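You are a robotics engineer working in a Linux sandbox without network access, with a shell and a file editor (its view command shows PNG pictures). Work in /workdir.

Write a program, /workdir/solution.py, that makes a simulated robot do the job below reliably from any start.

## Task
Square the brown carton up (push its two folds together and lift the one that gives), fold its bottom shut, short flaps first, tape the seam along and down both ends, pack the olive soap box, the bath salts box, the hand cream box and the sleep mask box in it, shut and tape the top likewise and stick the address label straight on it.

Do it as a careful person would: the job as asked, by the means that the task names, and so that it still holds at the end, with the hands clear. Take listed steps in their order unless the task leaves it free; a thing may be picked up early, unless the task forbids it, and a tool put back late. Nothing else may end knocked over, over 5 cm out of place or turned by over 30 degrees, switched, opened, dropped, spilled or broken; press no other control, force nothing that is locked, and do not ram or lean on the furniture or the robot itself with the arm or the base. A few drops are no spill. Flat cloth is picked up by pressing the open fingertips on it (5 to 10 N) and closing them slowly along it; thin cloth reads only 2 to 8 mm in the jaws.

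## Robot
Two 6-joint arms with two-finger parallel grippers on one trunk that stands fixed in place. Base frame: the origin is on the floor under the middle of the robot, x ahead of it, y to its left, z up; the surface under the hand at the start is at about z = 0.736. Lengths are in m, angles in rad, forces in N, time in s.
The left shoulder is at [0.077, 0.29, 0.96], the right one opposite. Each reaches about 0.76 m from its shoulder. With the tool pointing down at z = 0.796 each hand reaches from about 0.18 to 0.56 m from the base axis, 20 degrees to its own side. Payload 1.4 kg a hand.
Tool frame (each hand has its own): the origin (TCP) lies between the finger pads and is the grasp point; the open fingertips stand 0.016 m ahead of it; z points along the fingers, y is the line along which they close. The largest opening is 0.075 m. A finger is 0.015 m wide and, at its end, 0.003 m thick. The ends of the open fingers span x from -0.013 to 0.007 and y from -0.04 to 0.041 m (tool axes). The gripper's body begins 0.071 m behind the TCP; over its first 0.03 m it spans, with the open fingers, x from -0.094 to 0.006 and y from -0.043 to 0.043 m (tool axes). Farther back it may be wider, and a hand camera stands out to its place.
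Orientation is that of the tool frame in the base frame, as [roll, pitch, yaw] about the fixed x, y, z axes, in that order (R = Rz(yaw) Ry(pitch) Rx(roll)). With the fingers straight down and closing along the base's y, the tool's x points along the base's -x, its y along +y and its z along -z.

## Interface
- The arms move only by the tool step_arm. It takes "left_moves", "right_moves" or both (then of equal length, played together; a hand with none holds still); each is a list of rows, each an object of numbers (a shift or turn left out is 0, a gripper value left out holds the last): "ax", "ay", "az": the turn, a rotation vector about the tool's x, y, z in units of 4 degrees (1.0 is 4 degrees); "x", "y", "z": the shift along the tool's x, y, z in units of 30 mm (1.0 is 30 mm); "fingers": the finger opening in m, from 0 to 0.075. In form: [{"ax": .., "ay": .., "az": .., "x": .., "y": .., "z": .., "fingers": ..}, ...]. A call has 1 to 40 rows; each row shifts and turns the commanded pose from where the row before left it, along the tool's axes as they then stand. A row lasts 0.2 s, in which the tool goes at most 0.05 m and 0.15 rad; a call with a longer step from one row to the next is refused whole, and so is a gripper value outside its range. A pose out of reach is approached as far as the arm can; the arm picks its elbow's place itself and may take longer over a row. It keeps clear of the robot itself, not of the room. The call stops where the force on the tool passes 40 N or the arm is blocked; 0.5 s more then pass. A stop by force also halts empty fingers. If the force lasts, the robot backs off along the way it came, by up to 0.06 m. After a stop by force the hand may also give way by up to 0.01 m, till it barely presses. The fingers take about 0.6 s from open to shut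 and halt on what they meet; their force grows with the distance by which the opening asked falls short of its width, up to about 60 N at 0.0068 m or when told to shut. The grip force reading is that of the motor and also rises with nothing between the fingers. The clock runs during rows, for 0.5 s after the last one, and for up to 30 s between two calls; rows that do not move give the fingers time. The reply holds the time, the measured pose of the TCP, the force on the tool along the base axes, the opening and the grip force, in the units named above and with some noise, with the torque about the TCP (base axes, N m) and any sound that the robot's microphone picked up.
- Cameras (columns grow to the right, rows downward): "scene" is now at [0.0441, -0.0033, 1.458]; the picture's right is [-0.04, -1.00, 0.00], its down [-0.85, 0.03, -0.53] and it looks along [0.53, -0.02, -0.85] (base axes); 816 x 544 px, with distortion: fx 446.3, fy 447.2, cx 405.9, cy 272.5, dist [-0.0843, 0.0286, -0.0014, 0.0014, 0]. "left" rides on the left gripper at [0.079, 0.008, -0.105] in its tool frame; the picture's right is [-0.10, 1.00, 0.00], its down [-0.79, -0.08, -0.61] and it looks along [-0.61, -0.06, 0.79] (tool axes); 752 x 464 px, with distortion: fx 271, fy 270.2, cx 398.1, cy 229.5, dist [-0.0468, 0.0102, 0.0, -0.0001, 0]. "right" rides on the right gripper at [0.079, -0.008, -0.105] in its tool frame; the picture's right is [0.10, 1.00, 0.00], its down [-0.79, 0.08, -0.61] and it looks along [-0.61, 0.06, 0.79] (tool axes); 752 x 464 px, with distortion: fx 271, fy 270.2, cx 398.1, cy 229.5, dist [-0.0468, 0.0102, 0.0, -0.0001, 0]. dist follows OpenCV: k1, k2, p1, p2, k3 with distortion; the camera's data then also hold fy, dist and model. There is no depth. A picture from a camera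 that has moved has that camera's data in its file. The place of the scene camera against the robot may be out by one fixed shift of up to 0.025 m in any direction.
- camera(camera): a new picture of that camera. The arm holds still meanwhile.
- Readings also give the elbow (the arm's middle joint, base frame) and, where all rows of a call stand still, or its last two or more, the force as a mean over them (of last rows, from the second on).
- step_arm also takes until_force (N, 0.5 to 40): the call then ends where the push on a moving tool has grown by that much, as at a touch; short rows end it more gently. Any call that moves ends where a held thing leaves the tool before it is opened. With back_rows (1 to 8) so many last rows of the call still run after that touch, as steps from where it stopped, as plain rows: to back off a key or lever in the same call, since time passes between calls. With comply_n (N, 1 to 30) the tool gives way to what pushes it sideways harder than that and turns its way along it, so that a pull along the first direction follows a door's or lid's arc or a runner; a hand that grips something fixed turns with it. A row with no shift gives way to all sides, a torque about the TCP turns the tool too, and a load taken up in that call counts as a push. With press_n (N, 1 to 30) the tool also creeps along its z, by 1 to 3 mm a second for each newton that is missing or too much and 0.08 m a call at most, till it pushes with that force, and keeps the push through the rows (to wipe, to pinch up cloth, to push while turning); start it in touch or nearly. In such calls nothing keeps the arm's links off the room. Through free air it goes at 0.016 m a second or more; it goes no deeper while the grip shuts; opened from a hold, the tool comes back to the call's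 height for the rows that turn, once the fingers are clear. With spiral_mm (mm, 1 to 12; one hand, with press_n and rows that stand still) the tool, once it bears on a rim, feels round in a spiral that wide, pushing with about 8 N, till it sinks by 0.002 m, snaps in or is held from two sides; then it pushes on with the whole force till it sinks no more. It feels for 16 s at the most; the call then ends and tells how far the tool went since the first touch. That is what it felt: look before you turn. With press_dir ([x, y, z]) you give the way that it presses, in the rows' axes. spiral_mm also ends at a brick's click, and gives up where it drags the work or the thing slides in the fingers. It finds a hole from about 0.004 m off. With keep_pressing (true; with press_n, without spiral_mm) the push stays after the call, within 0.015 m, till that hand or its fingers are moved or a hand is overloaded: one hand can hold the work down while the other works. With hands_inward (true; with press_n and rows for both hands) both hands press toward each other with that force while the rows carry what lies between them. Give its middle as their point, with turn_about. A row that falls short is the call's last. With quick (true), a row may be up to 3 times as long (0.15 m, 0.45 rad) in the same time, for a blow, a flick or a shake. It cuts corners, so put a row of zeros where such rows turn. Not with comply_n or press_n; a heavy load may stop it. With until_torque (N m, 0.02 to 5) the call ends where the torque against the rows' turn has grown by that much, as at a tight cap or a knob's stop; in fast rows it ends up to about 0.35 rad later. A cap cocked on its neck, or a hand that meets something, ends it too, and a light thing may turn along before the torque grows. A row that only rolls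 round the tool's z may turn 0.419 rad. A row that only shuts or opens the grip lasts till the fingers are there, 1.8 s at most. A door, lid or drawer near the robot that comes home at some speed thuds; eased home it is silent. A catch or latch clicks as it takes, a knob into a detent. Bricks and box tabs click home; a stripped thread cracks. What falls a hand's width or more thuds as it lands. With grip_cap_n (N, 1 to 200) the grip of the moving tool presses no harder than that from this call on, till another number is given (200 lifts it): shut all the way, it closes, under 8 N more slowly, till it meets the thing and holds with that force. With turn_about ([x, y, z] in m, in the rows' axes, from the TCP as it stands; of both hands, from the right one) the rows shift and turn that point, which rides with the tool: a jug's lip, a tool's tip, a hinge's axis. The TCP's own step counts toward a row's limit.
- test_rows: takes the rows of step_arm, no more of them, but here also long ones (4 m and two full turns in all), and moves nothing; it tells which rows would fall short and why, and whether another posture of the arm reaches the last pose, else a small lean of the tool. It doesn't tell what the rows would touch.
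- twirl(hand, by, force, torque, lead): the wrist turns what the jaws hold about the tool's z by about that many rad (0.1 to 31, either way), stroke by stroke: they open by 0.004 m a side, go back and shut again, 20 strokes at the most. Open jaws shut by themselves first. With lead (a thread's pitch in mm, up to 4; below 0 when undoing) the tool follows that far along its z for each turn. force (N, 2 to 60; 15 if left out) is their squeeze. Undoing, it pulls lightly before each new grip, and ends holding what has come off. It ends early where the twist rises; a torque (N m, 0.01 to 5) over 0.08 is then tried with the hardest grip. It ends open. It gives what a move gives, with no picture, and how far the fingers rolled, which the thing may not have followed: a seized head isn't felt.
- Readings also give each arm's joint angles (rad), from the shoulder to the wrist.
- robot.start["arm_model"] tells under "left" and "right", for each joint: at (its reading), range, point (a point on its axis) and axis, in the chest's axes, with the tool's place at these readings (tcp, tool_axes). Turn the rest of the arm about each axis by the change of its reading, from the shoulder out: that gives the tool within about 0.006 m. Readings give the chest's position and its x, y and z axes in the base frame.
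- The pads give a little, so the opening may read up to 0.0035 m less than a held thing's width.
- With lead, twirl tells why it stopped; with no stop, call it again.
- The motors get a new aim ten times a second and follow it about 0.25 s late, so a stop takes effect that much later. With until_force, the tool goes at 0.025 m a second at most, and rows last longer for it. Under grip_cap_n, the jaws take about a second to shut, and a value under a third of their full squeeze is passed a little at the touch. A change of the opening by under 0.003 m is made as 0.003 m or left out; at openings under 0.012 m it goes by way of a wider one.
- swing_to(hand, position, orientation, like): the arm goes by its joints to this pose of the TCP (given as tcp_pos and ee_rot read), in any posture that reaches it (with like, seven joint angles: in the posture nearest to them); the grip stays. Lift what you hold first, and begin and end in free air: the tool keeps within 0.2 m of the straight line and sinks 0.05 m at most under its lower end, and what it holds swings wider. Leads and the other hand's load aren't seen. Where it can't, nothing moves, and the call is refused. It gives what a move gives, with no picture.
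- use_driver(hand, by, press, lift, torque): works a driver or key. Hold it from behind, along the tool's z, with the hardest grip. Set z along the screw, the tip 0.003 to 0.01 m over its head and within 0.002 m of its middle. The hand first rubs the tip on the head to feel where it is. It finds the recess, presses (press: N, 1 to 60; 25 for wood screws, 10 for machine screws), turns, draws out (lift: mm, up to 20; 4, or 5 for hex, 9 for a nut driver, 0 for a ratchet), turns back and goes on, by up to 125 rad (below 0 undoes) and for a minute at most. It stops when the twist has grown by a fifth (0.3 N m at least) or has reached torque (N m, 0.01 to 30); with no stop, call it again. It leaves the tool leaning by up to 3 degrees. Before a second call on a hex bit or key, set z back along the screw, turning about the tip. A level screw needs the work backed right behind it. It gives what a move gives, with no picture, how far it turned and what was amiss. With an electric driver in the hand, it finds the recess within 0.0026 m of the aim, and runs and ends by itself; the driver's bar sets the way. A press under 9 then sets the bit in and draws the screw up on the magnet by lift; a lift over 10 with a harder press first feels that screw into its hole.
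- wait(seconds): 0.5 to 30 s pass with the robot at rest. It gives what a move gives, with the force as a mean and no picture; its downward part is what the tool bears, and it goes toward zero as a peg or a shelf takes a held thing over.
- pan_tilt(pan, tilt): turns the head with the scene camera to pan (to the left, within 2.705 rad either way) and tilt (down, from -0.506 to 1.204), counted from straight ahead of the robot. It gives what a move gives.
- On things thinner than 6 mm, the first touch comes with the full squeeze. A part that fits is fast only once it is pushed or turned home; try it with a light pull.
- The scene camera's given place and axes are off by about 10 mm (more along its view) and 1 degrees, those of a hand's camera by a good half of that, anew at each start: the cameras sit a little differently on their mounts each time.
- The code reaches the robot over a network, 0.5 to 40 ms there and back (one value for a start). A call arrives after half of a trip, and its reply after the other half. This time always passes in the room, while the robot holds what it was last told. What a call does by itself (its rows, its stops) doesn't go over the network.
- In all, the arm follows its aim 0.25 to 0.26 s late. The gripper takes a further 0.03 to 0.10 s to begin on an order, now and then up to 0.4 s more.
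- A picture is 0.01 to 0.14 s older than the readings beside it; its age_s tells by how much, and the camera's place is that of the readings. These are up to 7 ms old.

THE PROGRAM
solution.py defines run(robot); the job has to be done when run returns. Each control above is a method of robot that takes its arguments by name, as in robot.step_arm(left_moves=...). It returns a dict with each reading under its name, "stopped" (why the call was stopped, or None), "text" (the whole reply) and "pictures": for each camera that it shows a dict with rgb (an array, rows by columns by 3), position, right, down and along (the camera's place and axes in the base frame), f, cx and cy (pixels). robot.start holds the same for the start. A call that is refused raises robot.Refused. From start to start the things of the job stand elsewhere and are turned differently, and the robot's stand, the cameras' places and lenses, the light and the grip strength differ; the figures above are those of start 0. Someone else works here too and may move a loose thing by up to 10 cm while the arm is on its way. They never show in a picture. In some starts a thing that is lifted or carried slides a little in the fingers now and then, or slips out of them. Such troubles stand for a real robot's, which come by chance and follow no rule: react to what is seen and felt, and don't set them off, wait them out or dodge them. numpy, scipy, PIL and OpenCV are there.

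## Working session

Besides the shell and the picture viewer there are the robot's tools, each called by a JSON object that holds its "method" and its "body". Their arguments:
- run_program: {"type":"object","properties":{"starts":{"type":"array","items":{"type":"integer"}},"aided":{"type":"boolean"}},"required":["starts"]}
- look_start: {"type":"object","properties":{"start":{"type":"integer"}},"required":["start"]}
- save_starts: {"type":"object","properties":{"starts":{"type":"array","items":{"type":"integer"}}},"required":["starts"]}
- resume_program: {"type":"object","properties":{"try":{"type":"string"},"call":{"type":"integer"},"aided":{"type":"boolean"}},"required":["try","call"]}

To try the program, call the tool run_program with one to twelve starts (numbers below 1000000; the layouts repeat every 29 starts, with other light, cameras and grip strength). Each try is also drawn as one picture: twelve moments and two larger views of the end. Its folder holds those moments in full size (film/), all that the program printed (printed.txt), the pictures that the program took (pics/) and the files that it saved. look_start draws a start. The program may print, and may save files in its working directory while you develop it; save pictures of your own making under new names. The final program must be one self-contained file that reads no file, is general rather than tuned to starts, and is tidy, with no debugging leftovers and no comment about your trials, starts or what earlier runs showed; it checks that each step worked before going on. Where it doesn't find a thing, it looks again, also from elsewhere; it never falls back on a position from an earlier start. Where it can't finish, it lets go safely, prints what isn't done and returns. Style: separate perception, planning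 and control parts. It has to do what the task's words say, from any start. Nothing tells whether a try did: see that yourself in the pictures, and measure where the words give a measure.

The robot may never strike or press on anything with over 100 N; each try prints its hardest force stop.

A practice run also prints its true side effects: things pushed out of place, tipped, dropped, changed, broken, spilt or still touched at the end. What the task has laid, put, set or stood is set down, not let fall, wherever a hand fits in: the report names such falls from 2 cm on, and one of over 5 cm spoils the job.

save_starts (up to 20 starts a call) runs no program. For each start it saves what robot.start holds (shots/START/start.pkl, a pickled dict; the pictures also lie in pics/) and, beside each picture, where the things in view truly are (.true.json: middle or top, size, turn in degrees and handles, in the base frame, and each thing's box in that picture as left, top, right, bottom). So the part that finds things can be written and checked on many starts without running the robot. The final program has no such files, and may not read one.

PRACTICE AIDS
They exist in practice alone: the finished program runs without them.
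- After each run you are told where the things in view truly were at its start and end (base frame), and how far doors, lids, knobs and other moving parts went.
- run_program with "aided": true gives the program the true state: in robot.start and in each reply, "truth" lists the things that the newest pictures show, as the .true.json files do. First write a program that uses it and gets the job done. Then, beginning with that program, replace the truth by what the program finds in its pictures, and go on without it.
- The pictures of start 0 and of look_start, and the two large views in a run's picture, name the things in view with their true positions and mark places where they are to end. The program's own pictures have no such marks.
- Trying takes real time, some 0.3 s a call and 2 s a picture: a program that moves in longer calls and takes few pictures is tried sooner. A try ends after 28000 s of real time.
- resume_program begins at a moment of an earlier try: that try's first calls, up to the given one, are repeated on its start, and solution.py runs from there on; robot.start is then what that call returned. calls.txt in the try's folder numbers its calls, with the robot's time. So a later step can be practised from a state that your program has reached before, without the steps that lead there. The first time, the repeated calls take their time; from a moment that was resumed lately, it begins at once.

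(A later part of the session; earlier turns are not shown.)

```bash
cd /workdir && cat src/80_job.py src/70_perform.py
```

```text
# ======================================================================================
# The job
# ======================================================================================

ASIDE = {"left": (vec(0.18, 0.52, 1.0), tool(55, 10)), "right": (vec(0.17, -0.55, 1.0), tool(-60, 10))}
ROUGH_TABLE_HEIGHT = 0.736
ATTEMPTS = 6
DEPTHS = ((0.0022, 0.0028), (0.0015, 0.002), (0.003, 0.0035))


class Bench:
    """What is known of the things on the table, and looking for them."""

    def __init__(self, rig, senses):
        self.rig, self.senses = rig, senses
        self.table = self.carton = self.gun = self.gun_home = self.label = self.label_hold = None
        self.goods, self.packed = {}, {}

    def things(self, *but):
        if self.carton is None:
            return []
        named = {name: [box] for name, box in self.goods.items()}
        named["carton"] = [self.carton.bounds()]
        named["gun"] = within_frame(self.gun, GUN_BOXES)
        named["label"] = within_frame(self.label, [FEEDER]) + [(self.label, LABEL_HALF)]
        return [box for name, boxes in named.items() if name not in but for box in boxes]

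    def space(self, *but):
        return Space(self.rig, self.table, self.things(*but))

    def rest(self):
        for hand in HANDS:
            go(self.rig, self.table, self.things("carton") + self.carton.panels(), hand, self.rig.arm[hand].joints(WATCH[hand]), 0.0)

    def tour(self, hand, *stops):
        """Views by a hand's camera from some lists of joint angles."""
        views = []
        for pending in stops:
            while pending:
                goal = pending.pop(int(np.abs(pending - self.rig.joints(hand)).sum(1).argmin()))
                with suppress(Unfinished):
                    go(self.rig, self.table, self.things(), hand, goal, margins=[0.05])
                    views.append(self.rig.look(hand))
        go(self.rig, self.table, self.things(), hand, self.rig.arm[hand].joints(ASIDE[hand]), margins=(0.05, 0.03))
        return views

    def survey(self):
        """Look at the table with all cameras, calibrate the robot on the flat carton, and find the things."""
        rig, senses = self.rig, self.senses
        for hand in HANDS:
            rig.anchor(hand)
        rig.sweep(fingers=dict.fromkeys(HANDS, OPEN), **{hand: [rig.arm[hand].joints(ASIDE[hand])] for hand in HANDS})
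        rig.turn_head(-0.2, 1.0)
        first = [Picture(rig.look(), plan_grid(0.01, ROUGH_TABLE_HEIGHT)[25:55, 50:130].reshape(-1, 3))]
        self.table = senses.table = Table(first[0], ROUGH_TABLE_HEIGHT)
        flat = found(find_flat_carton(first[0], self.table), "flat carton")
        self.table.carve(first, [(flat, FLAT_HALF + 0.008)])
        goods = [box[0][0] for box in (find_goods(name, first, self.table) for name in GOODS) if box]
        beside = {"left": np.median(goods or [flat[0] + 0.35 * Y], 0), "right": (find_gun(first, self.table) or shifted(flat, -0.3 * Y))[0]}
        views = [first[0].view]
        for hand in HANDS:
            space = Space(rig, self.table, [])
            views += self.tour(hand, space.viewpoints(hand, flat[0], 8), space.viewpoints(hand, beside[hand], 3, (0.3, 0.4)))
        views.append(rig.look())
        flat = senses.calibrate(views, flat)
        self.table = senses.table = Table(senses.picture(views[-1]), flat[0][2])
        pictures = [senses.picture(view) for view in views]
        senses.usual = {camera: np.median([picture.base for picture in pictures if picture.view.name == camera], 0) for camera in CAMERAS}
        self.goods = {name: found(find_goods(name, pictures, self.table), name) for name in GOODS}
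        self.gun = self.gun_home = found(find_gun(pictures, self.table), "tape gun")
        self.label = found(find_label(pictures, self.table), "label")
        self.carton = lying(flat, rad(2))
        self.table.carve(pictures, self.things() + [(self.label, LABEL_HALF + 0.03 * UP)] + within_frame(self.gun, [GUN_ROOM]))
        self.rest()

    def find(self, name, finder, *places):
        """What finder(pictures) gives; if that is nothing, the hands' cameras look at some places from elsewhere."""
        self.rest()
        pictures = self.senses.pictures()
        thing = finder(pictures)
        for hand in HANDS:
            if thing is None:
                views = self.tour(hand, *(self.space().viewpoints(hand, point, 2, (0.28, 0.42), 0.05) for point in places))
                pictures += map(self.senses.picture, views + [self.rig.look()])
                thing = finder(pictures)
                self.rest()
        return found(thing, name)

    def find_carton(self, expected):
        self.carton, guesses = expected, [expected] + ways_to_rest(expected, self.table.height)
        self.carton = self.find("carton", lambda pictures: find_carton(self.senses.sights(pictures), guesses, doubts_at_rest), expected.pose[0])

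    def find_gun(self, expected):
        self.gun = expected
        self.gun = self.find("tape gun", partial(find_gun, table=self.table), expected[0])

    def find_box(self, name, expected):
        """Find one of the goods that is not yet packed, on the table or in the carton; if it has moved, from close by."""
        self.goods[name] = known = expected, self.goods[name][1]

        def finder(pictures):
            close = len(pictures) > len(CAMERAS)
            box = find_goods(name, pictures, self.table, known, tumbled=close)
            self.goods[name] = box or known
            return box if close or box and apart(box[0], expected)[0] < 0.012 else None

        self.goods[name] = box = self.find(name, finder, expected[0], self.carton.pose[0])
        if self.carton.shut(LOWER) and (np.abs(local(self.carton.pose, box[0][0])) < (LONG / 2, SHORT / 2, 1.0)).all():
            self.packed[name] = within_frame(invert(self.carton.pose), [self.goods.pop(name)])[0]

    def find_all(self):
        """Find the things anew: any of them may have been moved."""
        self.find_carton(self.carton)
        untouched = self.gun is self.gun_home
        self.find_gun(self.gun)
        self.gun_home = self.gun if untouched else self.gun_home
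        for name, (pose, _) in list(self.goods.items()):
            self.find_box(name, pose)
        if not self.label_hold:
            self.label = self.find("label", partial(find_label, table=self.table), self.label[0])


def merit(plan, wanted):
    """0 for a plan with the room wanted, and less by what it lacks; what is to follow may have a little less."""
    return min(plan.ease(with_following=False) - wanted, 0) + min(plan.ease() - wanted + TIGHT, 0)


def both_ways(box):
    return [((box[0][0], box[0][1] @ rot_z(half)), box[1]) for half in (0, np.pi)]


class Job(Bench):
    """The steps of the job. Each goes on from how the things are, and raises Unfinished unless it sees that it is done."""

    attempt, hints = 0, ()

    # ---- Planning and making room

    def wanted_room(self):
        return TIGHT * (0.6 + self.attempt % 2)

    def plan(self, handled, *manoeuvres, attempts=2):
        return best_plan(self.space(*handled), manoeuvres, attempts, self.wanted_room(), self.hints)

    def perform(self, plan):
        if plan.ease(with_following=False) < -TIGHT * (1 + self.attempt / 2):
            raise Unfinished("the arms have no room for it")
        do, self.hints = Performance(self.rig, self.senses, plan), plan.hints()
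        try:
            return plan.manoeuvre(do)
        except Unfinished:
            do.let_go()
            raise

    def arrange(self, handled, *manoeuvres):
        """The plan for the first of some manoeuvres that has room enough, for which the goods and the gun are moved if need be."""
        loose, options = tuple(name for name in ("gun", *self.goods) if name not in handled), []
        for manoeuvre, ignored in itertools.product(manoeuvres, dict.fromkeys([(), tuple(self.goods), loose])):
            plan = self.plan([*handled, *ignored], manoeuvre, attempts=3 + self.attempt)
            options.append((merit(plan, self.wanted_room()) - TIGHT / 3 * len(options), plan, ignored))
            if max(option[0] for option in options) >= -TIGHT / 3 * len(options):
                break
        _, plan, ignored = max(options, key=lambda option: option[0])

        def ease_with(boxes):
            return plan.within(Space(self.rig, self.table, plan.space.things + boxes)).ease() - min(plan.ease(), TIGHT)

        for name in ignored:
            if ease_with(within_frame(self.gun, GUN_BOXES) if name == "gun" else [self.goods[name]]) < -0.001:
                (self.lay_gun_ready if name == "gun" else partial(self.lay_box_aside, name))(
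                    lambda boxes: ease_with([(pose, half + 0.01) for pose, half in boxes]) > -0.001)
        return plan.within(self.space(*handled))

    def work_on_carton(self, manoeuvre, shift=None, *handled):
        """Perform a manoeuvre on the carton, after shifting that to a better place if need be."""
        for shifts in ([shift] * bool(shift), []):
            direct = partial(manoeuvre, carton=self.carton)
            plan = self.arrange(["carton", *handled], direct, *(partial(one, carton=self.carton, following=manoeuvre) for one in shifts))
            if plan.manoeuvre is direct:
                return self.perform(plan)
            self.find_carton(self.perform(plan))

    def move_gun(self, *goals):
        self.find_gun(self.perform(self.plan(["gun"], *(partial(move_gun, gun=self.gun, goal=goal) for goal in goals))))

    def ease_of_taking(self, gun):
        return Plan(self.space("gun", "carton"), lambda do: take_gun(do, gun, taping_grip(do))).ease()

    def lay_gun_ready(self, harmless=lambda boxes: True):
        """Lay the gun out of the way and, if it can be, so that it can be taken for taping."""
        def places(wish):
            return self.space("gun").free_places(wish, (0.06, 0.06, 0.3), GUN_BALLS, GUN_FEET, 0.012)

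        ready = (gun for gun in places((vec(0.46, -0.58, self.gun[0][2]), rot_z(rad(40))))
                 if all(self.ease_of_taking(swung(gun, gun[0], yaw * UP)) > TIGHT for yaw in (-0.08, 0.08)))
        goals = (gun for gun in itertools.chain(ready, places(self.gun)) if harmless(within_frame(gun, GUN_BOXES)))
        self.move_gun(*itertools.islice(goals, 5))

    def neighbours(self, name):
        return [box for other, box in self.goods.items() if other != name]

    def lay_box(self, name, wish, suits):
        """Lay one of the goods near a point, in a place for which suits(box) holds."""
        def takings():
            return [dict(hand=hand, name=name, box=box) for box in both_ways(self.goods[name]) for hand in self.hands_for(box[0][0])]

        def moving():
            return self.plan(["carton", *self.goods], *(partial(move_box, **taking, goal=goal, around=self.carton.panels() + self.neighbours(name))
                                                        for pair in goals for taking in takings() for goal, _ in pair), attempts=1)

        (middle, _), half = self.goods[name]
        places = self.space(name).free_places((vec(*wish, middle[2]), np.eye(3)), (0.08, 0.08, 2.0), filling(half, 0.012), CORNERS[::2] * half, 0.02)
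        goals = list(itertools.islice((both_ways((pose, half)) for pose in places if any(map(suits, both_ways((pose, half))))), 4))
        plan = moving()
        if plan.ease() < 0:
            drawing = self.plan([name], *(partial(draw_box, **taking) for taking in takings()), attempts=3)
            if drawing.ease() > plan.ease():
                self.find_box(name, self.perform(drawing))
                plan = moving()
        self.find_box(name, self.perform(plan))

    def lay_box_aside(self, name, harmless):
        """Lay one of the goods out of the way, where it can easily be taken."""
        space, around = self.space("carton", *self.goods), self.carton.panels() + self.neighbours(name)
        self.lay_box(name, (0.36, 0.25), lambda box: harmless([box]) and Plan(
            space, lambda do: pick_box(do, "left", name, box, box_grip(do, box[1], -30, -10, 20), around)).ease() > 0)

    def hands_for(self, point):
        """The hands that reach a point on the table with ease, or else the nearer one."""
        distances = {hand: norm((point - self.rig.arm[hand].shoulder)[:2]) for hand in HANDS}
        return [hand for hand in HANDS if distances[hand] < max(0.52, min(distances.values()) + 0.03)]

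    # ---- The steps

    def square_up(self):
        if not self.carton.stands() and self.carton.angle < rad(17):
            self.find_carton(self.work_on_carton(partial(open_up, depths=dict(zip(HANDS, DEPTHS[self.attempt % 3]))), shift_flat))
            if self.carton.angle < rad(17):
                raise Unfinished("it has stayed flat")
        if not self.carton.stands():
            self.find_carton(self.work_on_carton(stand_up))
        if not self.carton.stands():
            raise Unfinished("it does not stand")

    def fold(self):
        """Fold the upper flaps so far that they can be pressed shut."""
        def folded(walls, degrees):
            return self.carton.flaps[UPPER, list(walls)].min() > rad(degrees) and abs(self.carton.angle - SQUARE) < rad(8)

        tallest = max((2 * half[2] for _, half in self.packed.values()), default=0.0)
        deepest = min(90 + deg(np.arcsin(min((2 * SHORT_HINGE - BOARD - tallest) / FLAP, 1.0))), DEEPEST)
        for manoeuvre, walls, degrees in ((tuck, [LEFT], 50), (fold, range(4), 28)):
            if not folded(walls, degrees):
                self.find_carton(self.work_on_carton(partial(manoeuvre, deepest=deepest), shift_open))
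            if not folded(walls, degrees):
                raise Unfinished("the flaps have sprung back")

    def seal(self):
        if self.ease_of_taking(self.gun) < TIGHT / 2:
            self.lay_gun_ready()
        self.fold()
        self.find_carton(self.work_on_carton(partial(tape, gun=self.gun), shift_open, "gun"))
        shares = [share for share in tape_shares(self.senses.pictures(), self.carton) if share is not None]
        if not self.carton.shut(UPPER) or min(shares, default=0.0) < 0.7:
            raise Unfinished("the tape does not hold all the way")

    def turn_over(self):
        height, halves = self.table.height, [self.goods[name][1] for name in GOODS]
        if self.carton.stands() and self.carton.shut(UPPER):
            self.find_carton(self.work_on_carton(partial(lay_down, height=height), shift_shut))
        if not self.carton.stands():
            self.find_carton(self.perform(self.plan(["carton"], *(
                partial(set_upright, carton=self.carton, height=height, following=partial(try_packing, halves=halves, hand=hand))
                for hand in HANDS), attempts=1)))
        if not (self.carton.stands() and self.carton.shut(LOWER)):
            raise Unfinished("it does not stand on its bottom")

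    def pack(self, name):
        """Pack one of the goods; first the carton or the box is moved, if no hand can both take it and put it in."""
        def packing(hand, box):
            return partial(pack, carton=self.carton, hand=hand, name=name, box=box, packed=packed, loose=self.neighbours(name))

        packed, handled = list(self.packed.values()), ["carton", *self.goods]
        for moves_left in (2, 1, 0) * (name in self.goods):
            box = self.goods[name]
            trials = [partial(try_packing, halves=[box[1]], hand=hand, packed=packed) for hand in HANDS]
            trial = self.plan(["carton"], *(partial(one, carton=self.carton) for one in trials))
            taker, enough, self.hints = trial.manoeuvre.keywords["hand"], min(trial.ease(), TIGHT) - 0.002, trial.chosen
            plan = self.plan(handled, *(packing(hand, one) for hand in self.hands_for(box[0][0]) for one in both_ways(box)), attempts=1)
            if plan.ease() > max(enough, 0) or not moves_left:
                self.packed[name] = self.perform(plan)
                del self.goods[name]
                return self.find_carton(self.carton)
            if trial.ease() > 0 or moves_left == 1:
                space = self.space(*handled)
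                self.lay_box(name, (0.38, 0.2 if taker == "left" else -0.02), lambda box: taker in self.hands_for(box[0][0])
                             and Plan(space, packing(taker, box), trial.chosen).ease() > enough)
            else:
                self.find_carton(self.perform(self.plan(["carton"], *(partial(shift_open, carton=self.carton, following=one) for one in trials))))

    def stick_label(self):
        if not self.label_hold:
            self.label_hold = self.work_on_carton(partial(take_label, label=self.label), shift_shut, "label")
        if self.rig.load["left"].source:
            self.work_on_carton(partial(lay_label, hold=self.label_hold))
        self.find_carton(self.carton)
        goal = compose(self.carton.pose, LABEL_SPOT)
        label = self.find("label on the carton", partial(fit_label, guess=goal, spread=(0.015, 0.015, 0.0005, 0.1)), goal[0])
        self.work_on_carton(partial(smooth_label, label=label))
        self.rest()
        if apart(label, goal)[1] > rad(8):
            print("The label is not straight.")

    def return_gun(self):
        self.move_gun(self.gun_home)
        near(self.gun, self.gun_home, "tape gun")

    def steps(self):
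        return [("finding the things", self.survey), ("squaring the carton up", self.square_up),
                ("shutting and taping the bottom", self.seal), ("turning the carton over", self.turn_over),
                *(("packing the " + name, partial(self.pack, name)) for name in GOODS),
                ("shutting and taping the top", self.seal), ("sticking the label on", self.stick_label),
                ("putting the tape gun back", self.return_gun)]

    def carry_out(self, name, step):
        """Try a step until it is done; gives whether it is."""
        for self.attempt in range(ATTEMPTS):
            try:
                if self.attempt and self.carton:
                    self.find_all()
                step()
                return True
            except Unfinished as trouble:
                print("Trouble with %s: %s." % (name, trouble))
        return False


def run(robot):
    rig = Rig(robot)
    job = Job(rig, Senses(rig))
    undone = list(itertools.dropwhile(lambda step: job.carry_out(*step), job.steps()))
    if len(undone) > 1 and job.gun is not job.gun_home and job.carry_out(*undone[-1]):
        undone.pop()
    print("Not done: %s." % ", ".join(name for name, _ in undone) if undone else "All done.")


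# ======================================================================================
# Control: performing a planned manoeuvre
# ======================================================================================

def go(rig, table, boxes, hand, goal, fingers=None, margins=(0.025, 0.008)):
    """Bring an arm to some joint angles, round the things."""
    fingers = {} if fingers is None or abs(fingers - rig.width(hand)) < 0.002 else {hand: fingers}
    space, start = Space(rig, table, boxes, **fingers), rig.arm[hand].joints(rig.aim[hand])
    if fingers or np.abs(goal - start).max() > 0.001:
        way = next(filter(None, (space.route(hand, start, goal, margin) for margin in margins)), None)
        if way is None:
            raise Unfinished("the %s arm has no free way" % hand)
        rig.trim[hand] = np.zeros(6)
        rig.sweep(fingers=fingers, **{hand: way})


class Performance(Actor):
    """Plays a planned manoeuvre on the robot, and plans the rest anew after each look."""

    def __init__(self, rig, senses, plan):
        super().__init__(plan.chosen)
        self.rig, self.senses, self.plan = rig, senses, plan

    def see(self, sense, expected, *details):
        self.plan.seen.append(getattr(self.senses, sense)(expected, *details))
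        if self.plan.ease() < TIGHT:
            self.plan.improve()
        if self.plan.ease(with_following=False) < -ROOMY:
            raise Unfinished("the work has moved out of reach")
        return self.plan.seen[-1]

    def go(self, hand, pose, fingers=None):
        go(self.rig, self.plan.space.table, self.plan.space.things + self.work, hand, self.rig.arm[hand].joints(pose), fingers)

    def travel(self, fingers=None, **poses):
        """Bring the hands through free air to poses, one after the other."""
        for hand, pose in poses.items():
            self.go(hand, pose, fingers)
        self.rig.settle(*poses)

    def rest(self, *hands):
        for hand in hands:
            self.go(hand, WATCH[hand], 0.0)

    def move(self, step, fingers=None, hold=0, steer=(), settle=(), **ways):
        """Move in straight lines, by `step` a row. Then the hands in `steer` or `settle` make up for their lag."""
        self.rig.move(step, fingers, hold, **ways)
        for hand in ways:
            if self.rig.load[hand].source and self.rig.width(hand) < 0.0002:
                raise Unfinished("the %s hand has lost its hold" % hand)
            if norm(self.rig.lag(hand)) > 0.035:
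                raise Unfinished("the %s hand has slipped or is caught" % hand)
        self.rig.settle(*settle)
        for hand in steer:
            self.rig.steer(hand)

    def withdraw(self, hand, way):
        """Move up along the part of a way that lies above the hand."""
        self.rig.move(0.015, **{hand: [pose for pose in way[:-1] if pose[0][2] > self.rig.pose(hand)[0][2]] + way[-1:]})

    def grip(self, **openings):
        self.rig.grip(**openings)

    def take(self, hand, thickness, load=Load(), most=200):
        """Shut a hand on something that thick."""
        self.rig.grip(most, **{hand: 0.0})
        if not max(0.4 * thickness, thickness - 0.012, 0.0002) < self.rig.width(hand) < 1.2 * thickness + 0.005:
            self.release(hand, 0.025)
            raise Unfinished("the %s hand has missed its grip" % hand)
        self.bear(hand, load)

    def bear(self, hand, load):
        """Say what a shut hand holds."""
        self.rig.load[hand] = load._replace(source=load.source or self.rig.load[hand].source or self.rig.aim[hand][:2])

    def release(self, hand, by):
        self.rig.load[hand], self.rig.trim[hand] = Load(), self.rig.trim[hand] * (self.rig.load[hand].weight < 2)
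        self.rig.grip(**{hand: self.rig.width(hand) + by})

    def let_go(self):
        """After a trouble: put back what is carried, and lift the hands off the work. Only the label stays in the fingers."""
        rig = self.rig
        with suppress(Unfinished):
            rig.relax()
        for hand, load in sorted(rig.load.items(), key=lambda item: item[1].weight):
            with suppress(Unfinished):
                if load.weight:
                    put_back(self, hand, load.source)
            with suppress(Unfinished):
                if load.weight or load.source and rig.width(hand) > BOARD / 3:
                    self.release(hand, 0.025)
                if apart(rig.aim[hand], WATCH[hand])[0] > 0.05:
                    space = Space(rig, self.plan.space.table, self.plan.space.things)
                    plan = best_plan(space, [partial(back_off, hand=hand, pose=rig.aim[hand], work=self.work)])
                    plan.manoeuvre(Performance(rig, self.senses, plan))
```

```bash
cd /workdir && sed -n 286,348p src/60_moves.py; cat src/05_things.py
```

```text
                     [tip(angle, 4) for angle in np.linspace(first[RIGHT] + 55, deepest, 4)]):
            do.move(0.01, hold=len(tips), right=tips, left=[bearing(grip("left"), pose) for pose in tips])
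        do.move(0.02, right=[tip(angle, 0) for angle in np.linspace(deepest - 15, 40, 4)], left=grip("left"))
        carton = carton.folded([RIGHT], 78)
    if first[NEAR] < 25:
        press = partial(touching, R=slanting(carton.pose, -do.choose(22, 30, 38), do.choose(-10, 0, 25)))
        do.among(carton.panels())
        do.travel(0.0, right=press(carton.pose, (-0.05, 0.03, SHORT_HINGE + 0.05)))
        do.among(carton.panels(but=ENDS + (NEAR,)))
        do.move(0.012, right=press(carton.pose, (-0.05, 0.03, SHORT_HINGE - 0.02), force=-3 * UP))
        bend("left")
        do.move(0.02, right=press(carton.pose, (-0.02, 0.035, SHORT_HINGE + 0.1)))
    carton = carton.folded([NEAR], 45)
    R = approach("right", do.choose(0, 15, 25))
    carton = do.see("carton", carton)
    seize("right", R)
    bend("right")
    do.among([])
    do.move(0.02, hold=8, **{hand: [grip(hand, angle, 3) for angle in (62, 80)] for hand in HANDS})
    do.move(0.02, **{hand: [grip(hand, angle) for angle in (62, 42)] for hand in HANDS})
    do.release("right", 0.03)
    do.move(0.02, right=backed(grip("right", 42), 0.06))
    return carton.folded(SIDES, 42), tilt["left"]


def draw(do, carton, tilt, following):
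    """Draw the carton by its near flap, which the left hand holds, to where a manoeuvre can follow."""
    do.among([])
    goal = spot(do, carton.pose[0][2], -80, -55, -30)
    way = [carton.at(blend(carton.pose, goal, t)[:2]) for t in np.linspace(0, 1, 4)]
    for carton in way[1:]:
        do.fit_in(carton.pose, CARTON_BALLS, FEET)
    grips = [long_flap_grip(carton, "left", tilt, 42) for carton in way]
    do.move(0.015, left=[above(grip, 0.004) for grip in grips] + grips[-1:])
    do.release("left", 0.03)
    do.move(0.02, left=backed(grips[-1], 0.05))
    do.ahead(following, carton)
    return carton


def fold(do, carton, deepest):
    carton, tilt = fold_flaps(do, carton, deepest)
    do.among(carton.panels())
    do.rest("right")
    return draw(do, carton, tilt, lambda do, carton: run_tape(do, carton, taping_grip(do)))


# ---- Taping

def gun_load(grip):
    return load_of(grip, GUN_BALLS, GUN_WEIGHT, GUN_CENTRE, ROLLER)


def take_gun(do, gun, grip, around=()):
    do.among(within_frame(gun, GUN_BOXES) + list(around))
    do.travel(0.06, right=above(compose(gun, grip), 0.07))
    gun = do.see("gun", gun)
    do.among(within_frame(gun, GUN_BOXES) + list(around))
    do.move(0.015, settle=["right"], right=[above(compose(gun, grip), 0.06), compose(gun, grip)])
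    do.take("right", 2 * HANDLE[1][1], gun_load(grip))
    do.among(around)
    return gun



# ======================================================================================
# The things' models
# ======================================================================================

LONG, SHORT, BOARD = 0.22, 0.16, 0.004        # the carton's inner length and width, its board
FLAP = 0.081
LONG_HINGE, SHORT_HINGE = 0.0505, 0.0465      # from the middle of the walls to the flaps' creases
INSET = 0.003                                 # of a flap's side from its wall's corner
NEAR, RIGHT, FAR, LEFT = range(4)             # the walls of the standing carton
ENDS, SIDES = (LEFT, RIGHT), (NEAR, FAR)
END_WALL, SIDE_WALL = dict(zip(HANDS, ENDS)), dict(zip(HANDS, SIDES))
UPPER, LOWER = range(2)
SQUARE = np.pi / 2
FLAT_HALF = vec((LONG + SHORT) / 2, LONG_HINGE + FLAP, 0.007)
END, TOP = LONG / 2 + BOARD, LONG_HINGE + BOARD / 2   # the outer faces of the shut carton, from its middle


class Carton:
    """Four hinged walls round the z axis, the long ones along x, with a flap at either end of each.

    `angle` is that of the near left corner. A flap is at 0 in line with its wall and at SQUARE when shut."""

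    def __init__(self, pose, angle=SQUARE, flaps=None):
        self.pose, self.angle, self._walls, self._panels = pose, angle, {}, None
        self.flaps = np.zeros((2, 4)) if flaps is None else np.array(flaps, float)

    def wall(self, wall):
        """A wall's frame: in the middle of its board, x along it, y inward and z along the carton's axis."""
        if wall not in self._walls:
            slant = vec(np.cos(self.angle), np.sin(self.angle), 0.0)
            middle = (-SHORT * slant, LONG * X, SHORT * slant, -LONG * X)[wall] / 2
            R = rot_z(np.pi * (wall // 2) + self.angle * (wall % 2))
            self._walls[wall] = compose(self.pose, (middle - BOARD / 2 * R[:, 1], R))
        return self._walls[wall]

    def flap(self, wall, end=UPPER, angle=None):
        """A flap's frame: in the middle of its crease, x along that, y inward and z to its free edge."""
        angle = self.flaps[end, wall] if angle is None else angle
        R = rot_y(np.pi * end)
        return compose(self.wall(wall), ((LONG_HINGE, SHORT_HINGE)[wall % 2] * R[:, 2], R @ rot_x(-angle)))

    def panels(self, but=()):
        """The walls, the upper flaps and the lower flaps, as boxes: pose and half sizes. `but` leaves out upper flaps."""
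        if not self._panels:
            halves = [vec((LONG, SHORT)[wall % 2] / 2, BOARD / 2, (LONG_HINGE, SHORT_HINGE)[wall % 2]) for wall in range(4)]
            self._panels = [(self.wall(wall), halves[wall]) for wall in range(4)] + [
                (backed(self.flap(wall, end), -FLAP / 2), vec(halves[wall][0] - INSET, BOARD / 2, FLAP / 2))
                for end in (UPPER, LOWER) for wall in range(4)]
        return [panel for index, panel in enumerate(self._panels) if index - 4 not in but]

    def bounds(self):
        """The box round it all."""
        points = local(self.pose, np.vstack([corners(panel) for panel in self.panels()]))
        return (place(self.pose, (points.max(0) + points.min(0)) / 2), self.pose[1]), np.ptp(points, axis=0) / 2

    def footing(self, height):
        """The level pose under its middle."""
        return vec(*self.pose[0][:2], height), rot_z(heading(self.pose[1][:, 0]))

    def stands(self):
        return self.pose[1][2, 2] > 0.9

    def shut(self, end):
        return self.flaps[end, list(SIDES)].min() > rad(78)

    def at(self, pose):
        return Carton(pose, self.angle, self.flaps)

    def moved(self, source, target):
        """The carton moved so that a frame that is fixed to it comes from one pose to another."""
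        return self.at(compose(target, compose(invert(source), self.pose)))

    def folded(self, walls, degrees):
        """The carton with some upper flaps at other angles."""
        flaps = self.flaps.copy()
        flaps[UPPER, list(walls)] = rad(degrees)
        return Carton(self.pose, self.angle, flaps)

    def inverted(self):
        """The same carton, described with its other end as the upper one."""
        return Carton((self.pose[0], self.pose[1] @ rot_x(np.pi)), np.pi - self.angle, self.flaps[::-1, [FAR, RIGHT, NEAR, LEFT]])


def lying(flat, angle):
    """The carton opened by an angle from flat, still on the same long wall."""
    return Carton(compose(flat, (vec(np.cos(angle) - 1, 0.0, np.sin(angle)) * SHORT / 2 + BOARD * UP, rot_x(SQUARE))), angle)


def flat_of(carton):
    """The pose that the lying carton has when it is flat."""
    R = rot_z(heading(carton.pose[1][:, 0]))
    return carton.wall(NEAR)[0] + R @ (SHORT / 2, 0.0, -BOARD / 2), R


def ways_to_rest(carton, height):
    """How else the carton may have come to rest at its place."""
    spot = carton.footing(height)
    standing = Carton(above(spot, LONG_HINGE + FLAP))
    if not (carton.shut(UPPER) or carton.shut(LOWER)):
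        return [lying(spot, rad(angle)) for angle in (2, 26, 60)] + [Carton(standing.pose, rad(angle)) for angle in (55, 82)]
    standing = standing.folded(range(4), 90)
    return [standing, standing.at(compose(spot, ((SHORT / 2 + BOARD) * UP, rot_x(-SQUARE)))), standing.inverted().at(above(spot, TOP))]


CORNERS = np.array(list(itertools.product((-1.0, 1.0), repeat=3)))
GOODS = ("olive soap box", "bath salts box", "hand cream box", "sleep mask box")
LABEL_HALF = vec(0.057, 0.038, 0.0)           # x along the label, from its free end to its feeder
FEEDER = (vec(0.026, 0.0, -0.0375), np.eye(3)), vec(0.059, 0.06, 0.0375)


def corners(box):
    return place(box[0], CORNERS * box[1])


def stacked(boxes):
    return tuple(np.array(part) for part in zip(*[(pose[0], pose[1], half) for pose, half in boxes]))


def within_frame(pose, boxes):
    """Boxes given in a pose's frame, in the outer frame."""
    return [(compose(pose, own), half) for own, half in boxes]


def drum(x, y, radius, *heights):
    angles = np.linspace(0, 2 * np.pi, 16, endpoint=False)
    return np.array([(x + radius * np.cos(a), y + radius * np.sin(a), z) for z in heights for a in angles])


# The tape gun: x from its handle to its roller, z along the roll's axis and up when it lies on its plate.
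GUN_HEIGHT, GUN_WEIGHT = 0.029, 4.3
ROLL, ROLLER, GUN_CENTRE = vec(0.04, 0.01, 0.0), vec(0.141, -0.05, 0.0), vec(0.026, 0.0, -0.01)
HANDLE = (vec(-0.09, -0.018, 0.0), np.eye(3)), vec(0.063, 0.011, 0.015)
GUN_BOXES = [HANDLE, ((ROLL, np.eye(3)), vec(0.048, 0.048, 0.029)), ((vec(0.115, -0.035, 0.0), rot_z(-0.5)), vec(0.042, 0.018, 0.029))]
GUN_ROOM = (vec(0.0, -0.02, 0.0), np.eye(3)), vec(0.16, 0.085, GUN_HEIGHT)
GUN_BALLS = np.array([(x, -0.018, 0.0, 0.018) for x in (-0.14, -0.115, -0.09, -0.04)]
                     + [(0.04 + 0.028 * np.cos(a), 0.01 + 0.028 * np.sin(a), 0.0, 0.029) for a in np.arange(6) * np.pi / 3]
                     + [(x, y, z, 0.015) for x, y in ((0.141, -0.05), (0.11, -0.033)) for z in (-0.014, 0.014)])
GUN_FEET = drum(0.03, 0.0, 0.05, 0.0)[::4]
GUN_PARTS = [corners(HANDLE), drum(0.04, 0.01, 0.0527, -0.024, 0.024), drum(0.04, 0.01, 0.036, 0.024)]
```

```bash
cd /workdir && cat src/55_rehearse.py src/45_senses.py; cat dev/aid.py; cat dev/mk.sh dev/tr.sh; ps aux | grep python | head
```

```text
# ======================================================================================
# Planning: rehearsing a manoeuvre to find its free choices
# ======================================================================================
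# A manoeuvre is a function of an actor, `do`. It is played many times on a Rehearsal, which only notes how much room
# the arms have, and then once on a Performance, which moves the robot.

WATCH = {"left": (vec(0.42, 0.21, 1.22), tool(-52, 66, 72)), "right": (vec(0.34, -0.51, 1.05), tool(30, 64, 204))}
ROOMY, TIGHT, HOPELESS = 0.012, 0.004, -0.035     # the room that is aimed at, that which will do, and that which is given up


class Actor:
    """What a manoeuvre tells about its circumstances, and the choices that were made for it."""

    def __init__(self, chosen):
        self.chosen, self.asked, self.stage, self.work = chosen, Counter(), 0, []

    def key(self, bounds):
        self.asked[bounds, self.stage] += 1
        return bounds + (self.asked[bounds, self.stage], self.stage)

    def choose(self, low, usual, high):
        """A number that the planner may pick."""
        return self.chosen.get(self.key((low, usual, high)), usual)

    def among(self, boxes):
        """Name the boxes of the work: the fingertips and loads may touch them, and the hands come close."""
        self.work = list(boxes)

    def ahead(self, manoeuvre, *arguments):
        """Name a manoeuvre that is to follow, and must be left room."""

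    def mind(self, *eases):
        """Name further distances that must be kept above 0."""

    def fit_in(self, pose, balls, feet=()):
        """Name a pose of the work in which its balls must be clear of the things and its feet on the table."""


class Rehearsal(Actor):
    """Plays a manoeuvre in the mind. `seen` holds what its first looks showed; what came before them is done with."""

    def __init__(self, space, chosen, seen, memory):
        super().__init__(chosen)
        self.space, self.seen, self.memory = space, list(seen), memory
        self.free, self.eases, self.own_count = [], [], None
        self.poses, self.widths, self.loads = dict(space.poses), dict(space.widths), dict(space.load)
        self.among([])

    def key(self, bounds):
        key = super().key(bounds)
        self.free += [key] * (not self.seen)
        return key

    def among(self, boxes):
        self.work = stacked(list(boxes) or TRUNK)
        self.work_key = hash(b"".join(part.tobytes() for part in self.work))

    def see(self, sense, expected, *details):
        return self.seen.pop(0) if self.seen else expected

    def ahead(self, manoeuvre, *arguments):
        self.own_count, self.stage = self.own_count or len(self.eases), self.stage + 1
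        self.rest(*HANDS)
        manoeuvre(self, *arguments)

    def room(self, hand, pose):
        """The room of an arm at a pose in several respects, and its posture there."""
        width, load, push = self.widths[hand], self.loads[hand], push_of(pose)
        key = hand, width, self.work_key, hash(b"".join(part.tobytes() for part in (*pose, load.balls)))
        if key not in self.memory:
            arm, held = self.space.arm[hand], len(load.balls)
            q, short = arm.inverse(pose)
            (centres, radii), told = posture = self.space.posture(hand, q, width, load, push)
            q = q + arm.strain(q, load, push) if push.any() else q
            allowed = np.full(len(radii), ROOMY - TIGHT)
            allowed[:held + 2 * len(FINGER_BALLS)] = [ROOMY] * held + 2 * [1.0 if z > -0.02 else ROOMY for z in FINGER_BALLS[:, 2]]
            gaps = (self.space.clearance(centres, radii), self.space.guard_room(hand, *told),
                    (centres[:, 2] - radii + allowed).min() - self.space.table.height, (box_gaps(self.work, centres) - radii + allowed).min())
            self.memory[key] = np.append(0.1 * arm.margins(q, short), gaps), posture
        return self.memory[key]

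    def reach(self, poses, parts=1):
        """Note the least room on the way to some poses, tried at so many points."""
        eases = []
        for part in range(0 if self.seen else parts, 0, -1):
            now = {hand: pose if part == parts else blend(self.poses[hand], pose, part / parts) for hand, pose in poses.items()}
            rooms = {hand: self.room(hand, pose) for hand, pose in {**self.poses, **now}.items()}
            eases.append(np.concatenate([rooms[hand][0] for hand in poses] + [[arms_apart(rooms["left"][1], rooms["right"][1])]]))
        self.eases += [np.min(eases, 0)] if eases else []
        self.poses.update(poses)

    def mind(self, *eases):
        self.eases += [] if self.seen else [vec(*eases)]

    def fit_in(self, pose, balls, feet=()):
        pose = above(pose, self.space.table.height + 0.02 - pose[0][2]) if len(feet) else pose
        self.mind(self.space.clearance(place(pose, balls[:, :3]), balls[:, 3], sideways=len(feet) > 0),
                  *self.space.table.inset(place(pose, np.reshape(feet, (-1, 3)))))

    def travel(self, fingers=None, **poses):
        for hand, pose in poses.items():
            self.widths[hand] = self.widths[hand] if fingers is None else fingers
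            self.reach({hand: pose})

    def rest(self, *hands):
        for hand in hands:
            self.poses[hand], self.widths[hand] = WATCH[hand], 0.0

    def move(self, step, fingers=None, hold=0, steer=(), settle=(), **ways):
        self.widths.update(fingers or {})
        ways = {hand: way if isinstance(way, list) else [way] for hand, way in ways.items()}
        for leg in range(max(map(len, ways.values()))):
            poses = {hand: way[min(leg, len(way) - 1)] for hand, way in ways.items()}
            self.reach(poses, 1 + int(max(norm(pose[0] - self.poses[hand][0]) for hand, pose in poses.items()) / 0.055))

    def grip(self, **openings):
        self.move(0.0, openings, **{hand: self.poses[hand] for hand in openings})

    def take(self, hand, thickness, load=Load(), most=200):
        self.widths[hand], self.loads[hand] = thickness, load

    def bear(self, hand, load):
        self.loads[hand] = load

    def withdraw(self, hand, way):
        self.move(0.0, **{hand: way})

    def release(self, hand, by):
        self.loads[hand] = Load()
        self.grip(**{hand: min(self.widths[hand] + by, OPEN)})


class Plan:
    """A manoeuvre with the choices that give it the most room."""

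    def __init__(self, space, manoeuvre, chosen=()):
        self.space, self.manoeuvre, self.chosen, self.seen, self.memory = space, manoeuvre, dict(chosen), [], {}

    def within(self, space):
        """The same plan among other things."""
        return Plan(space, self.manoeuvre, self.chosen)

    def hints(self):
        """The choices as the manoeuvre that follows asks for them."""
        return {**self.chosen, **{(*key[:-1], key[-1] - 1): value for key, value in self.chosen.items() if key[-1]}}

    def rehearse(self, chosen=()):
        rehearsal = Rehearsal(self.space, {**self.chosen, **dict(chosen)}, self.seen, self.memory)
        self.manoeuvre(rehearsal)
        return rehearsal

    def ease(self, with_following=True):
        """The least room in what is left to do; below 0 it fails."""
        rehearsal = self.rehearse()
        return min((eases.min() for eases in rehearsal.eases[:None if with_following else rehearsal.own_count]), default=ROOMY)

    def improve(self, attempt=0, rounds=25):
        """Improve the choices that are still open: from those so far; in later attempts after a leap in one, or in all at random."""
        keys = self.rehearse().free
        if not keys:
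            return
        low, usual, high = np.array(keys)[:, :3].T

        def shortfalls(z):
            x = low + (z - 1) * (high - low)
            rehearsal = self.rehearse(zip(keys, x))
            eases, own = np.concatenate(rehearsal.eases), sum(map(len, rehearsal.eases[:rehearsal.own_count]))
            lacks = (np.maximum(ROOMY - eases, 0) + 4 * np.maximum(TIGHT - eases, 0)) / ROOMY
            return np.r_[lacks[:own], 3 * np.arcsinh(lacks[own:] / 3), (x - usual) / (high - low)]

        now = 1 + np.clip((vec(*(self.chosen.get(key, key[1]) for key in keys)) - low) / (high - low), 0.01, 0.99)
        start, before = np.clip(now + np.random.default_rng(attempt).normal(0, 0.25 * min(attempt, 1), len(keys)), 1.01, 1.99), shortfalls(now)
        if attempt % 2:
            leaps = [np.where(one, end, now) for one in np.eye(len(keys)) for end in (1.1, 1.9)]
            start = min(leaps, key=lambda z: shortfalls(z) ** 2 @ np.where(before > 1, 1, 0.05))
        fit = least_squares(shortfalls, start, bounds=(1, 2), diff_step=0.003, ftol=0.01, xtol=0.001, max_nfev=rounds)
        if 2 * fit.cost < before @ before:
            self.chosen.update(zip(keys, low + (fit.x - 1) * (high - low)))
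        self.memory.clear()


def best_plan(space, manoeuvres, attempts=1, wanted=TIGHT, hints=()):
    """The plan for one of some manoeuvres that has room enough, else for that with the most. Hints are earlier choices."""
    plans = [max((Plan(space, manoeuvre, chosen) for chosen in ({}, hints)), key=lambda plan: min(plan.ease(), wanted)) for manoeuvre in manoeuvres]
    if not plans:
        raise Unfinished("there is no room for it")
    for attempt, plan in itertools.product(range(attempts), sorted(plans, key=lambda plan: -min(plan.ease(), -ROOMY))):
        if (HOPELESS if attempt else -np.inf) < plan.ease() < ROOMY:
            plan.improve(attempt)
        if plan.ease() > wanted:
            return plan
    return max(plans, key=Plan.ease)


# ======================================================================================
# Perception: looking at the work
# ======================================================================================

CAMERAS = ("scene",) + HANDS


def near(seen, expected, name):
    """A pose that was seen, unless the thing has been moved."""
    if np.max(np.divide(apart(found(seen, name), expected), (0.035, 0.3))) > 1:
        raise Unfinished("the %s is not where it was" % name)
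    return seen


def doubts_at_rest(carton):
    rigid = carton.shut(LOWER) or carton.flaps[UPPER, LEFT] > 0.9
    return doubts(angle=1.2 if rigid else 6, flaps=8 if carton.stands() and not carton.shut(UPPER) else 2)


class Senses:
    """Takes pictures and finds in them how a thing differs from what is expected of it."""

    def __init__(self, rig):
        self.rig, self.table, self.usual = rig, None, {}

    def picture(self, view):
        return Picture(view, self.table.bare, self.usual.get(view.name))

    def pictures(self, *cameras):
        cameras = cameras or [camera for camera in CAMERAS if camera == "scene" or not len(self.rig.load[camera].balls)]
        return [self.picture(self.rig.look(camera)) for camera in cameras]

    def sights(self, pictures):
        return [CartonSight(picture, self.table) for picture in pictures]

    def lags(self, expected):
        """Where the hands are, less where they were aimed."""
        return {hand: self.rig.lag(hand) for hand in expected}

    def carton(self, expected):
        """The carton on the table."""
        sights = self.sights(self.pictures())
        carton = fit_carton(sights, expected, doubts_at_rest(expected))
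        near(carton.wall(NEAR) if agreement(sights, carton) > 0.45 else None, expected.wall(NEAR), "carton")
        return carton

    def hanging(self, expected):
        """The carton as it hangs by its left flap."""
        sights = self.sights(self.pictures())
        carton = fit_carton(sights, expected, doubts(0.006, 0.006, 6, 6, 10, (1, 1, 1, 6)), lambda carton: carton.flap(LEFT))
        return found(carton if agreement(sights, carton) > 0.5 else None, "carton in the hand")

    def gun(self, expected):
        return near(find_gun(self.pictures("scene", "right"), self.table), expected, "tape gun")

    def gun_grip(self, expected):
        return found(find_gun_grip(self.pictures(*CAMERAS), self.rig.pose("right"), expected), "tape gun in the hand")

    def box(self, expected, name, half, hand):
        return near(found(find_goods(name, self.pictures("scene", hand), self.table, (expected, half)), name)[0], expected, name)

    def label(self, expected):
        return near(fit_label(self.pictures("scene", "left"), expected, (0.008, 0.008, 0.0005, 0.08)), expected, "label")

    def calibrate(self, views, flat):
        """Find the robot's errors from views of the flat carton, and give that's true pose."""
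        own = [[view for view in views if view.name == hand] for hand in HANDS]
        tips = [(mine[0], pixels) for mine, pixels in zip(own, map(find_fingertips, own)) if pixels is not None]
        for reaches in ((50, 50, 35, 20, 10, 5, 3, 3), (10, 5, 3, 3)):
            sightings = [pair for pair in ((view, sight_flat_carton(view, flat, reaches)) for view in views) if pair[1]]
            if min(sum(view.name == hand for view, _ in sightings) for hand in HANDS) < 4:
                raise Unfinished("the hands' cameras do not see the flat carton")
            flat, misfit = calibrate(self.rig, flat, sightings, tips)
            for view in views:
                self.rig.correct(view)
        self.rig.aim = {hand: self.rig.pose(hand) for hand in HANDS}
        if misfit > 6:
            raise Unfinished("the views of the flat carton do not agree")
        return flat
"runs Job steps with logging; truth senses where asked"
from feas import *
class Truth(Senses):
    "logs the senses against the truth; saves the pictures for offline work"
    USE=set();G=None
    def true_carton(s,e):
        for g in (e,e.inverted()):
            c=true_carton(s.now,g);c=c.at(compose(s.G,c.pose));c=c if g is e else c.inverted()
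            if c.pose[1][:,2]@e.pose[1][:,2]>-.3: break
        return c
    def true(s,n,e,*a):
        if n in('carton','hanging'): return s.true_carton(e)
        if n=='gun': p=compose(s.G,tpose(s.now['red tape gun']));return vec(*p[0][:2],e[0][2]),p[1]
        if n=='label': p=compose(s.G,tpose(s.now['address label']));y0=heading(e[1][:,0]);return p[0],rot_z(y0+wrap(heading(p[1][:,1])-y0,np.pi))
        if n=='box':
            t=s.now[a[0]];p=compose(s.G,tpose(t));y=heading(p[1][:,int(t['size'][1]>t['size'][0])]);y0=heading(e[1][:,0]);return p[0],rot_z(y0+wrap(y-y0,np.pi))
        if n=='gun_grip':
            g=s.now['red tape gun'];P=compose(s.rig.pose('right'),invert(e));c=local(P,place(s.G,g['centre']));d=c-local(P,place(s.G,g['handles'][0]))
            return compose(invert((c,rot_y(-np.arctan2(d[2],d[0])))),e)
def diff(a,e):
    if isinstance(a,Carton): return '%s th%.0f up%s lo%s'%(diff(a.pose,e.pose),deg(a.angle),*np.round(deg(a.flaps)).astype(int))
    return 'd%s r%s'%(np.round(local(e,a[0])*1000).astype(int),np.round(deg(turn_of(e[1].T@a[1]))).astype(int))
def sq(t): return ' '.join(t.split()).replace('[ ','[')
def logged(s,n,e,a,real,tag=''):
    r=s.rig.robot;n0=r.n;s.now={};got=full=None;look=Rig.look;AG.clear()
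    def lk(rig,name='scene'): v=look(rig,name);s.now.update(v.truth);return v
    Rig.look=lk
    try: full=real();got=full[0] if tag and n=='box' else full
    except Unfinished as x:
        if n not in s.USE or tag: raise
        print('   sense',n,'failed:',x)
    finally:
        Rig.look=look
        try: t=s.true(n,got or e,*a) if s.now and s.G else None
        except (KeyError,AttributeError) as x: t=None
        pickle.dump(dict(sense=n,find=bool(tag),expected=e,details=a,true=t,got=got,views=(n0+1,r.n),usual=s.usual),open('sense_%04d.pkl'%r.n,'wb'))
        big=got is None or (t is not None and worst_err(got,t)>.008)
        line=sq('#%d %s%s %s'%(r.n,tag,n,diff(got or t or e,e))+(' FAILED' if got is None else ' ERR '+err(got,t) if t is not None else '')+(' ag%.2f'%AG[-1] if AG else ''))
        with open('trace.txt','a') as f: print(line,file=f)
        if big or LOUD: print(line)
    return t if n in s.USE and t is not None and not tag else full
LOUD=[];AG=[]
_ag=sol.agreement
def ag(*a): AG.append(_ag(*a));return AG[-1]
sol.agreement=ag
_ts=sol.tape_shares
def ts(*a): r=_ts(*a);print('tape shares',[None if x is None else round(float(x),2) for x in r]);return r
sol.tape_shares=ts
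def worst_err(g,t): return .6*norm(rim_points(stacked(g.panels()))-rim_points(stacked(t.panels())),axis=1)[:160].max() if isinstance(g,Carton) else np.dot(apart(g,t),(1,.05))
def wrapsense(n): setattr(Truth,n,lambda s,e,*a:logged(s,n,e,a,lambda:getattr(Senses,n)(s,e,*a)))
def err(g,t): return diff(Carton(g.pose,g.angle-t.angle,g.flaps-t.flaps),t) if isinstance(g,Carton) else diff(g,t)
for n in('carton','hanging','gun','gun_grip','box','label'): wrapsense(n)
_find=Bench.find
def find(J,name,finder,*places):
    J.rest();n,e={'carton':('carton',J.carton),'tape gun':('gun',J.gun),'label':('label',J.label)}.get(name) or (('box',J.goods[name][0]) if name in GOODS else ('label',finder.keywords['guess']))
    return logged(J.senses,n,e,(name,),lambda:_find(J,name,finder,*places),'find ')
Bench.find=find
_perf=Job.perform
def perform(s,p):
    if not s.rig.load['left'].source or 1: save(s,'c%d'%s.rig.robot.n,True)
    print('> #%d'%s.rig.robot.n,p.manoeuvre.func.__name__,brief(result(p)),worst(p) if p.ease()<.001 else '');return _perf(s,p)
Job.perform=perform
_call=Rig.call
def call(s,name,**kw):
    "trace of each move to trace.txt"
    r=_call(s,name,**kw)
    if name=='step_arm':
        import traceback
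        w=next(('%s:%d'%(fr.name,fr.lineno) for fr in traceback.extract_stack()[::-1] if ('60_moves' in fr.filename or '80_job' in fr.filename) and fr.name!='roll'),'')
        T=s.robot.now;t=''
        try: c=true_carton(T);t='C%s y%.0f z%s th%.0f %s'%(np.round(c.pose[0]*1000).astype(int),deg(heading(c.pose[1][:,0])),np.round(c.pose[1][:,2],2),deg(c.angle),np.round(deg(c.flaps)).astype(int).ravel())
        except Exception: c=None
        with open('trace.txt','a') as f: print(sq('#%d %s %s %s'%(s.robot.n,w,' '.join('%s lag%s P%s w%.1f'%(h[0],np.round(s.lag(h)*1000).astype(int),np.round(s.push(h)).astype(int),s.width(h)*1000) for h in HANDS if h+'_moves' in kw),t)),file=f)
        with open('trace.pkl','ab') as f: pickle.dump(dict(n=s.robot.n,where=w,T=T,aim=dict(s.aim),pose={h:s.pose(h) for h in HANDS},w={h:s.width(h) for h in HANDS},load=dict(s.load),text=r['text'],t=r.get('t')),f)
    return r
Rig.call=call
def save(J,i,quiet=False):
    r=J.rig.robot;J.rig.robot=None;J.rig.reading={k:v for k,v in J.rig.reading.items() if k!='pictures'}
    pickle.dump((J,r.n,r.T),open('job_%s.pkl'%i,'wb'));J.rig.robot=r
    if not quiet: print('== step',i,'at call',r.n,'t %.0f cpu %.0f'%(J.rig.reading['t'],time.process_time()))
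def load(robot,run,i):
    J,robot.n,T=pickle.load(open(rundir(run)+'/job_%s.pkl'%i,'rb'));J.rig.robot=robot;robot.T={**T,**robot.T};return J
def quiet():
    "everything goes to log.txt; only troubles are printed"
    import builtins;P=builtins.print
    def pr(*a,**k):
        if 'file' in k: return P(*a,**k)
        t=' '.join(map(str,a))
        with open('log.txt','a') as f: P(t,file=f)
        if t.startswith(('Trouble','UNFIN','The label')): P(t[:130])
    builtins.print=pr
def steps(J,first=0,last=99,attempts=2):
    sol.ATTEMPTS=attempts
    for i,(n,f) in list(enumerate(J.steps()))[first:last+1]:
        if not J.carry_out(n,f):
            for c in CAMERAS: J.rig.look(c)
            save(J,'end');break
        if i==0 and J.rig.robot.T:
            from data import gauge
            J.senses.G=gauge(flat_of(J.carton),J.rig.robot.T)
        save(J,i+1)
    return J
def fresh(robot): rig=Rig(robot);return Job(rig,Truth(rig))
def quick(robot):
    "a Job as after the survey, from the stored world of this start (0..28)"
    from data import gauge,raw
    s=int(os.getcwd().split('start')[-1]);r0,f,B,g,l,tb,bases=world(s);rig=Rig(robot);rig.arm,rig.mount=r0.arm,r0.mount
    for h in HANDS: rig.anchor(h)
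    rig.turn_head(-0.2,1.0)
    J=Job(rig,Truth(rig));J.table,J.carton,J.goods,J.gun,J.gun_home,J.label=tb,lying(f,rad(2)),B,g,g,l;J.senses.table=tb;J.senses.G=gauge(f,raw(s)[3]);J.senses.usual=bases if isinstance(bases,dict) else {}
    J.rest();return J
#!/bin/bash
{ echo "import sys; sys.path.insert(0,'/workdir/dev')"; echo "from aid import *"; cat; cat <<'X'
def run(robot):
    try: exp(Spy(robot))
    except Unfinished as e: print("UNFINISHED",e)
    finally: robot.pan_tilt(pan=2.6,tilt=-0.5)
X
} > /workdir/solution.py
#!/bin/bash
# tr.sh run from to
awk -F'[# ]' -v a=$2 -v b=$3 '$2>=a&&$2<=b' $(ls -d /workdir/runs/$1* | head -1)/trace.txt | sed 's/ z\[-\?[01]\..*th/ th/; s/\[0 0 0 0 0 0 0 0\]//; s/ lag//g' | cut -c1-170
agent    11833  0.0  0.0   4320  2660 ?        S    14:08   0:00 grep python
```

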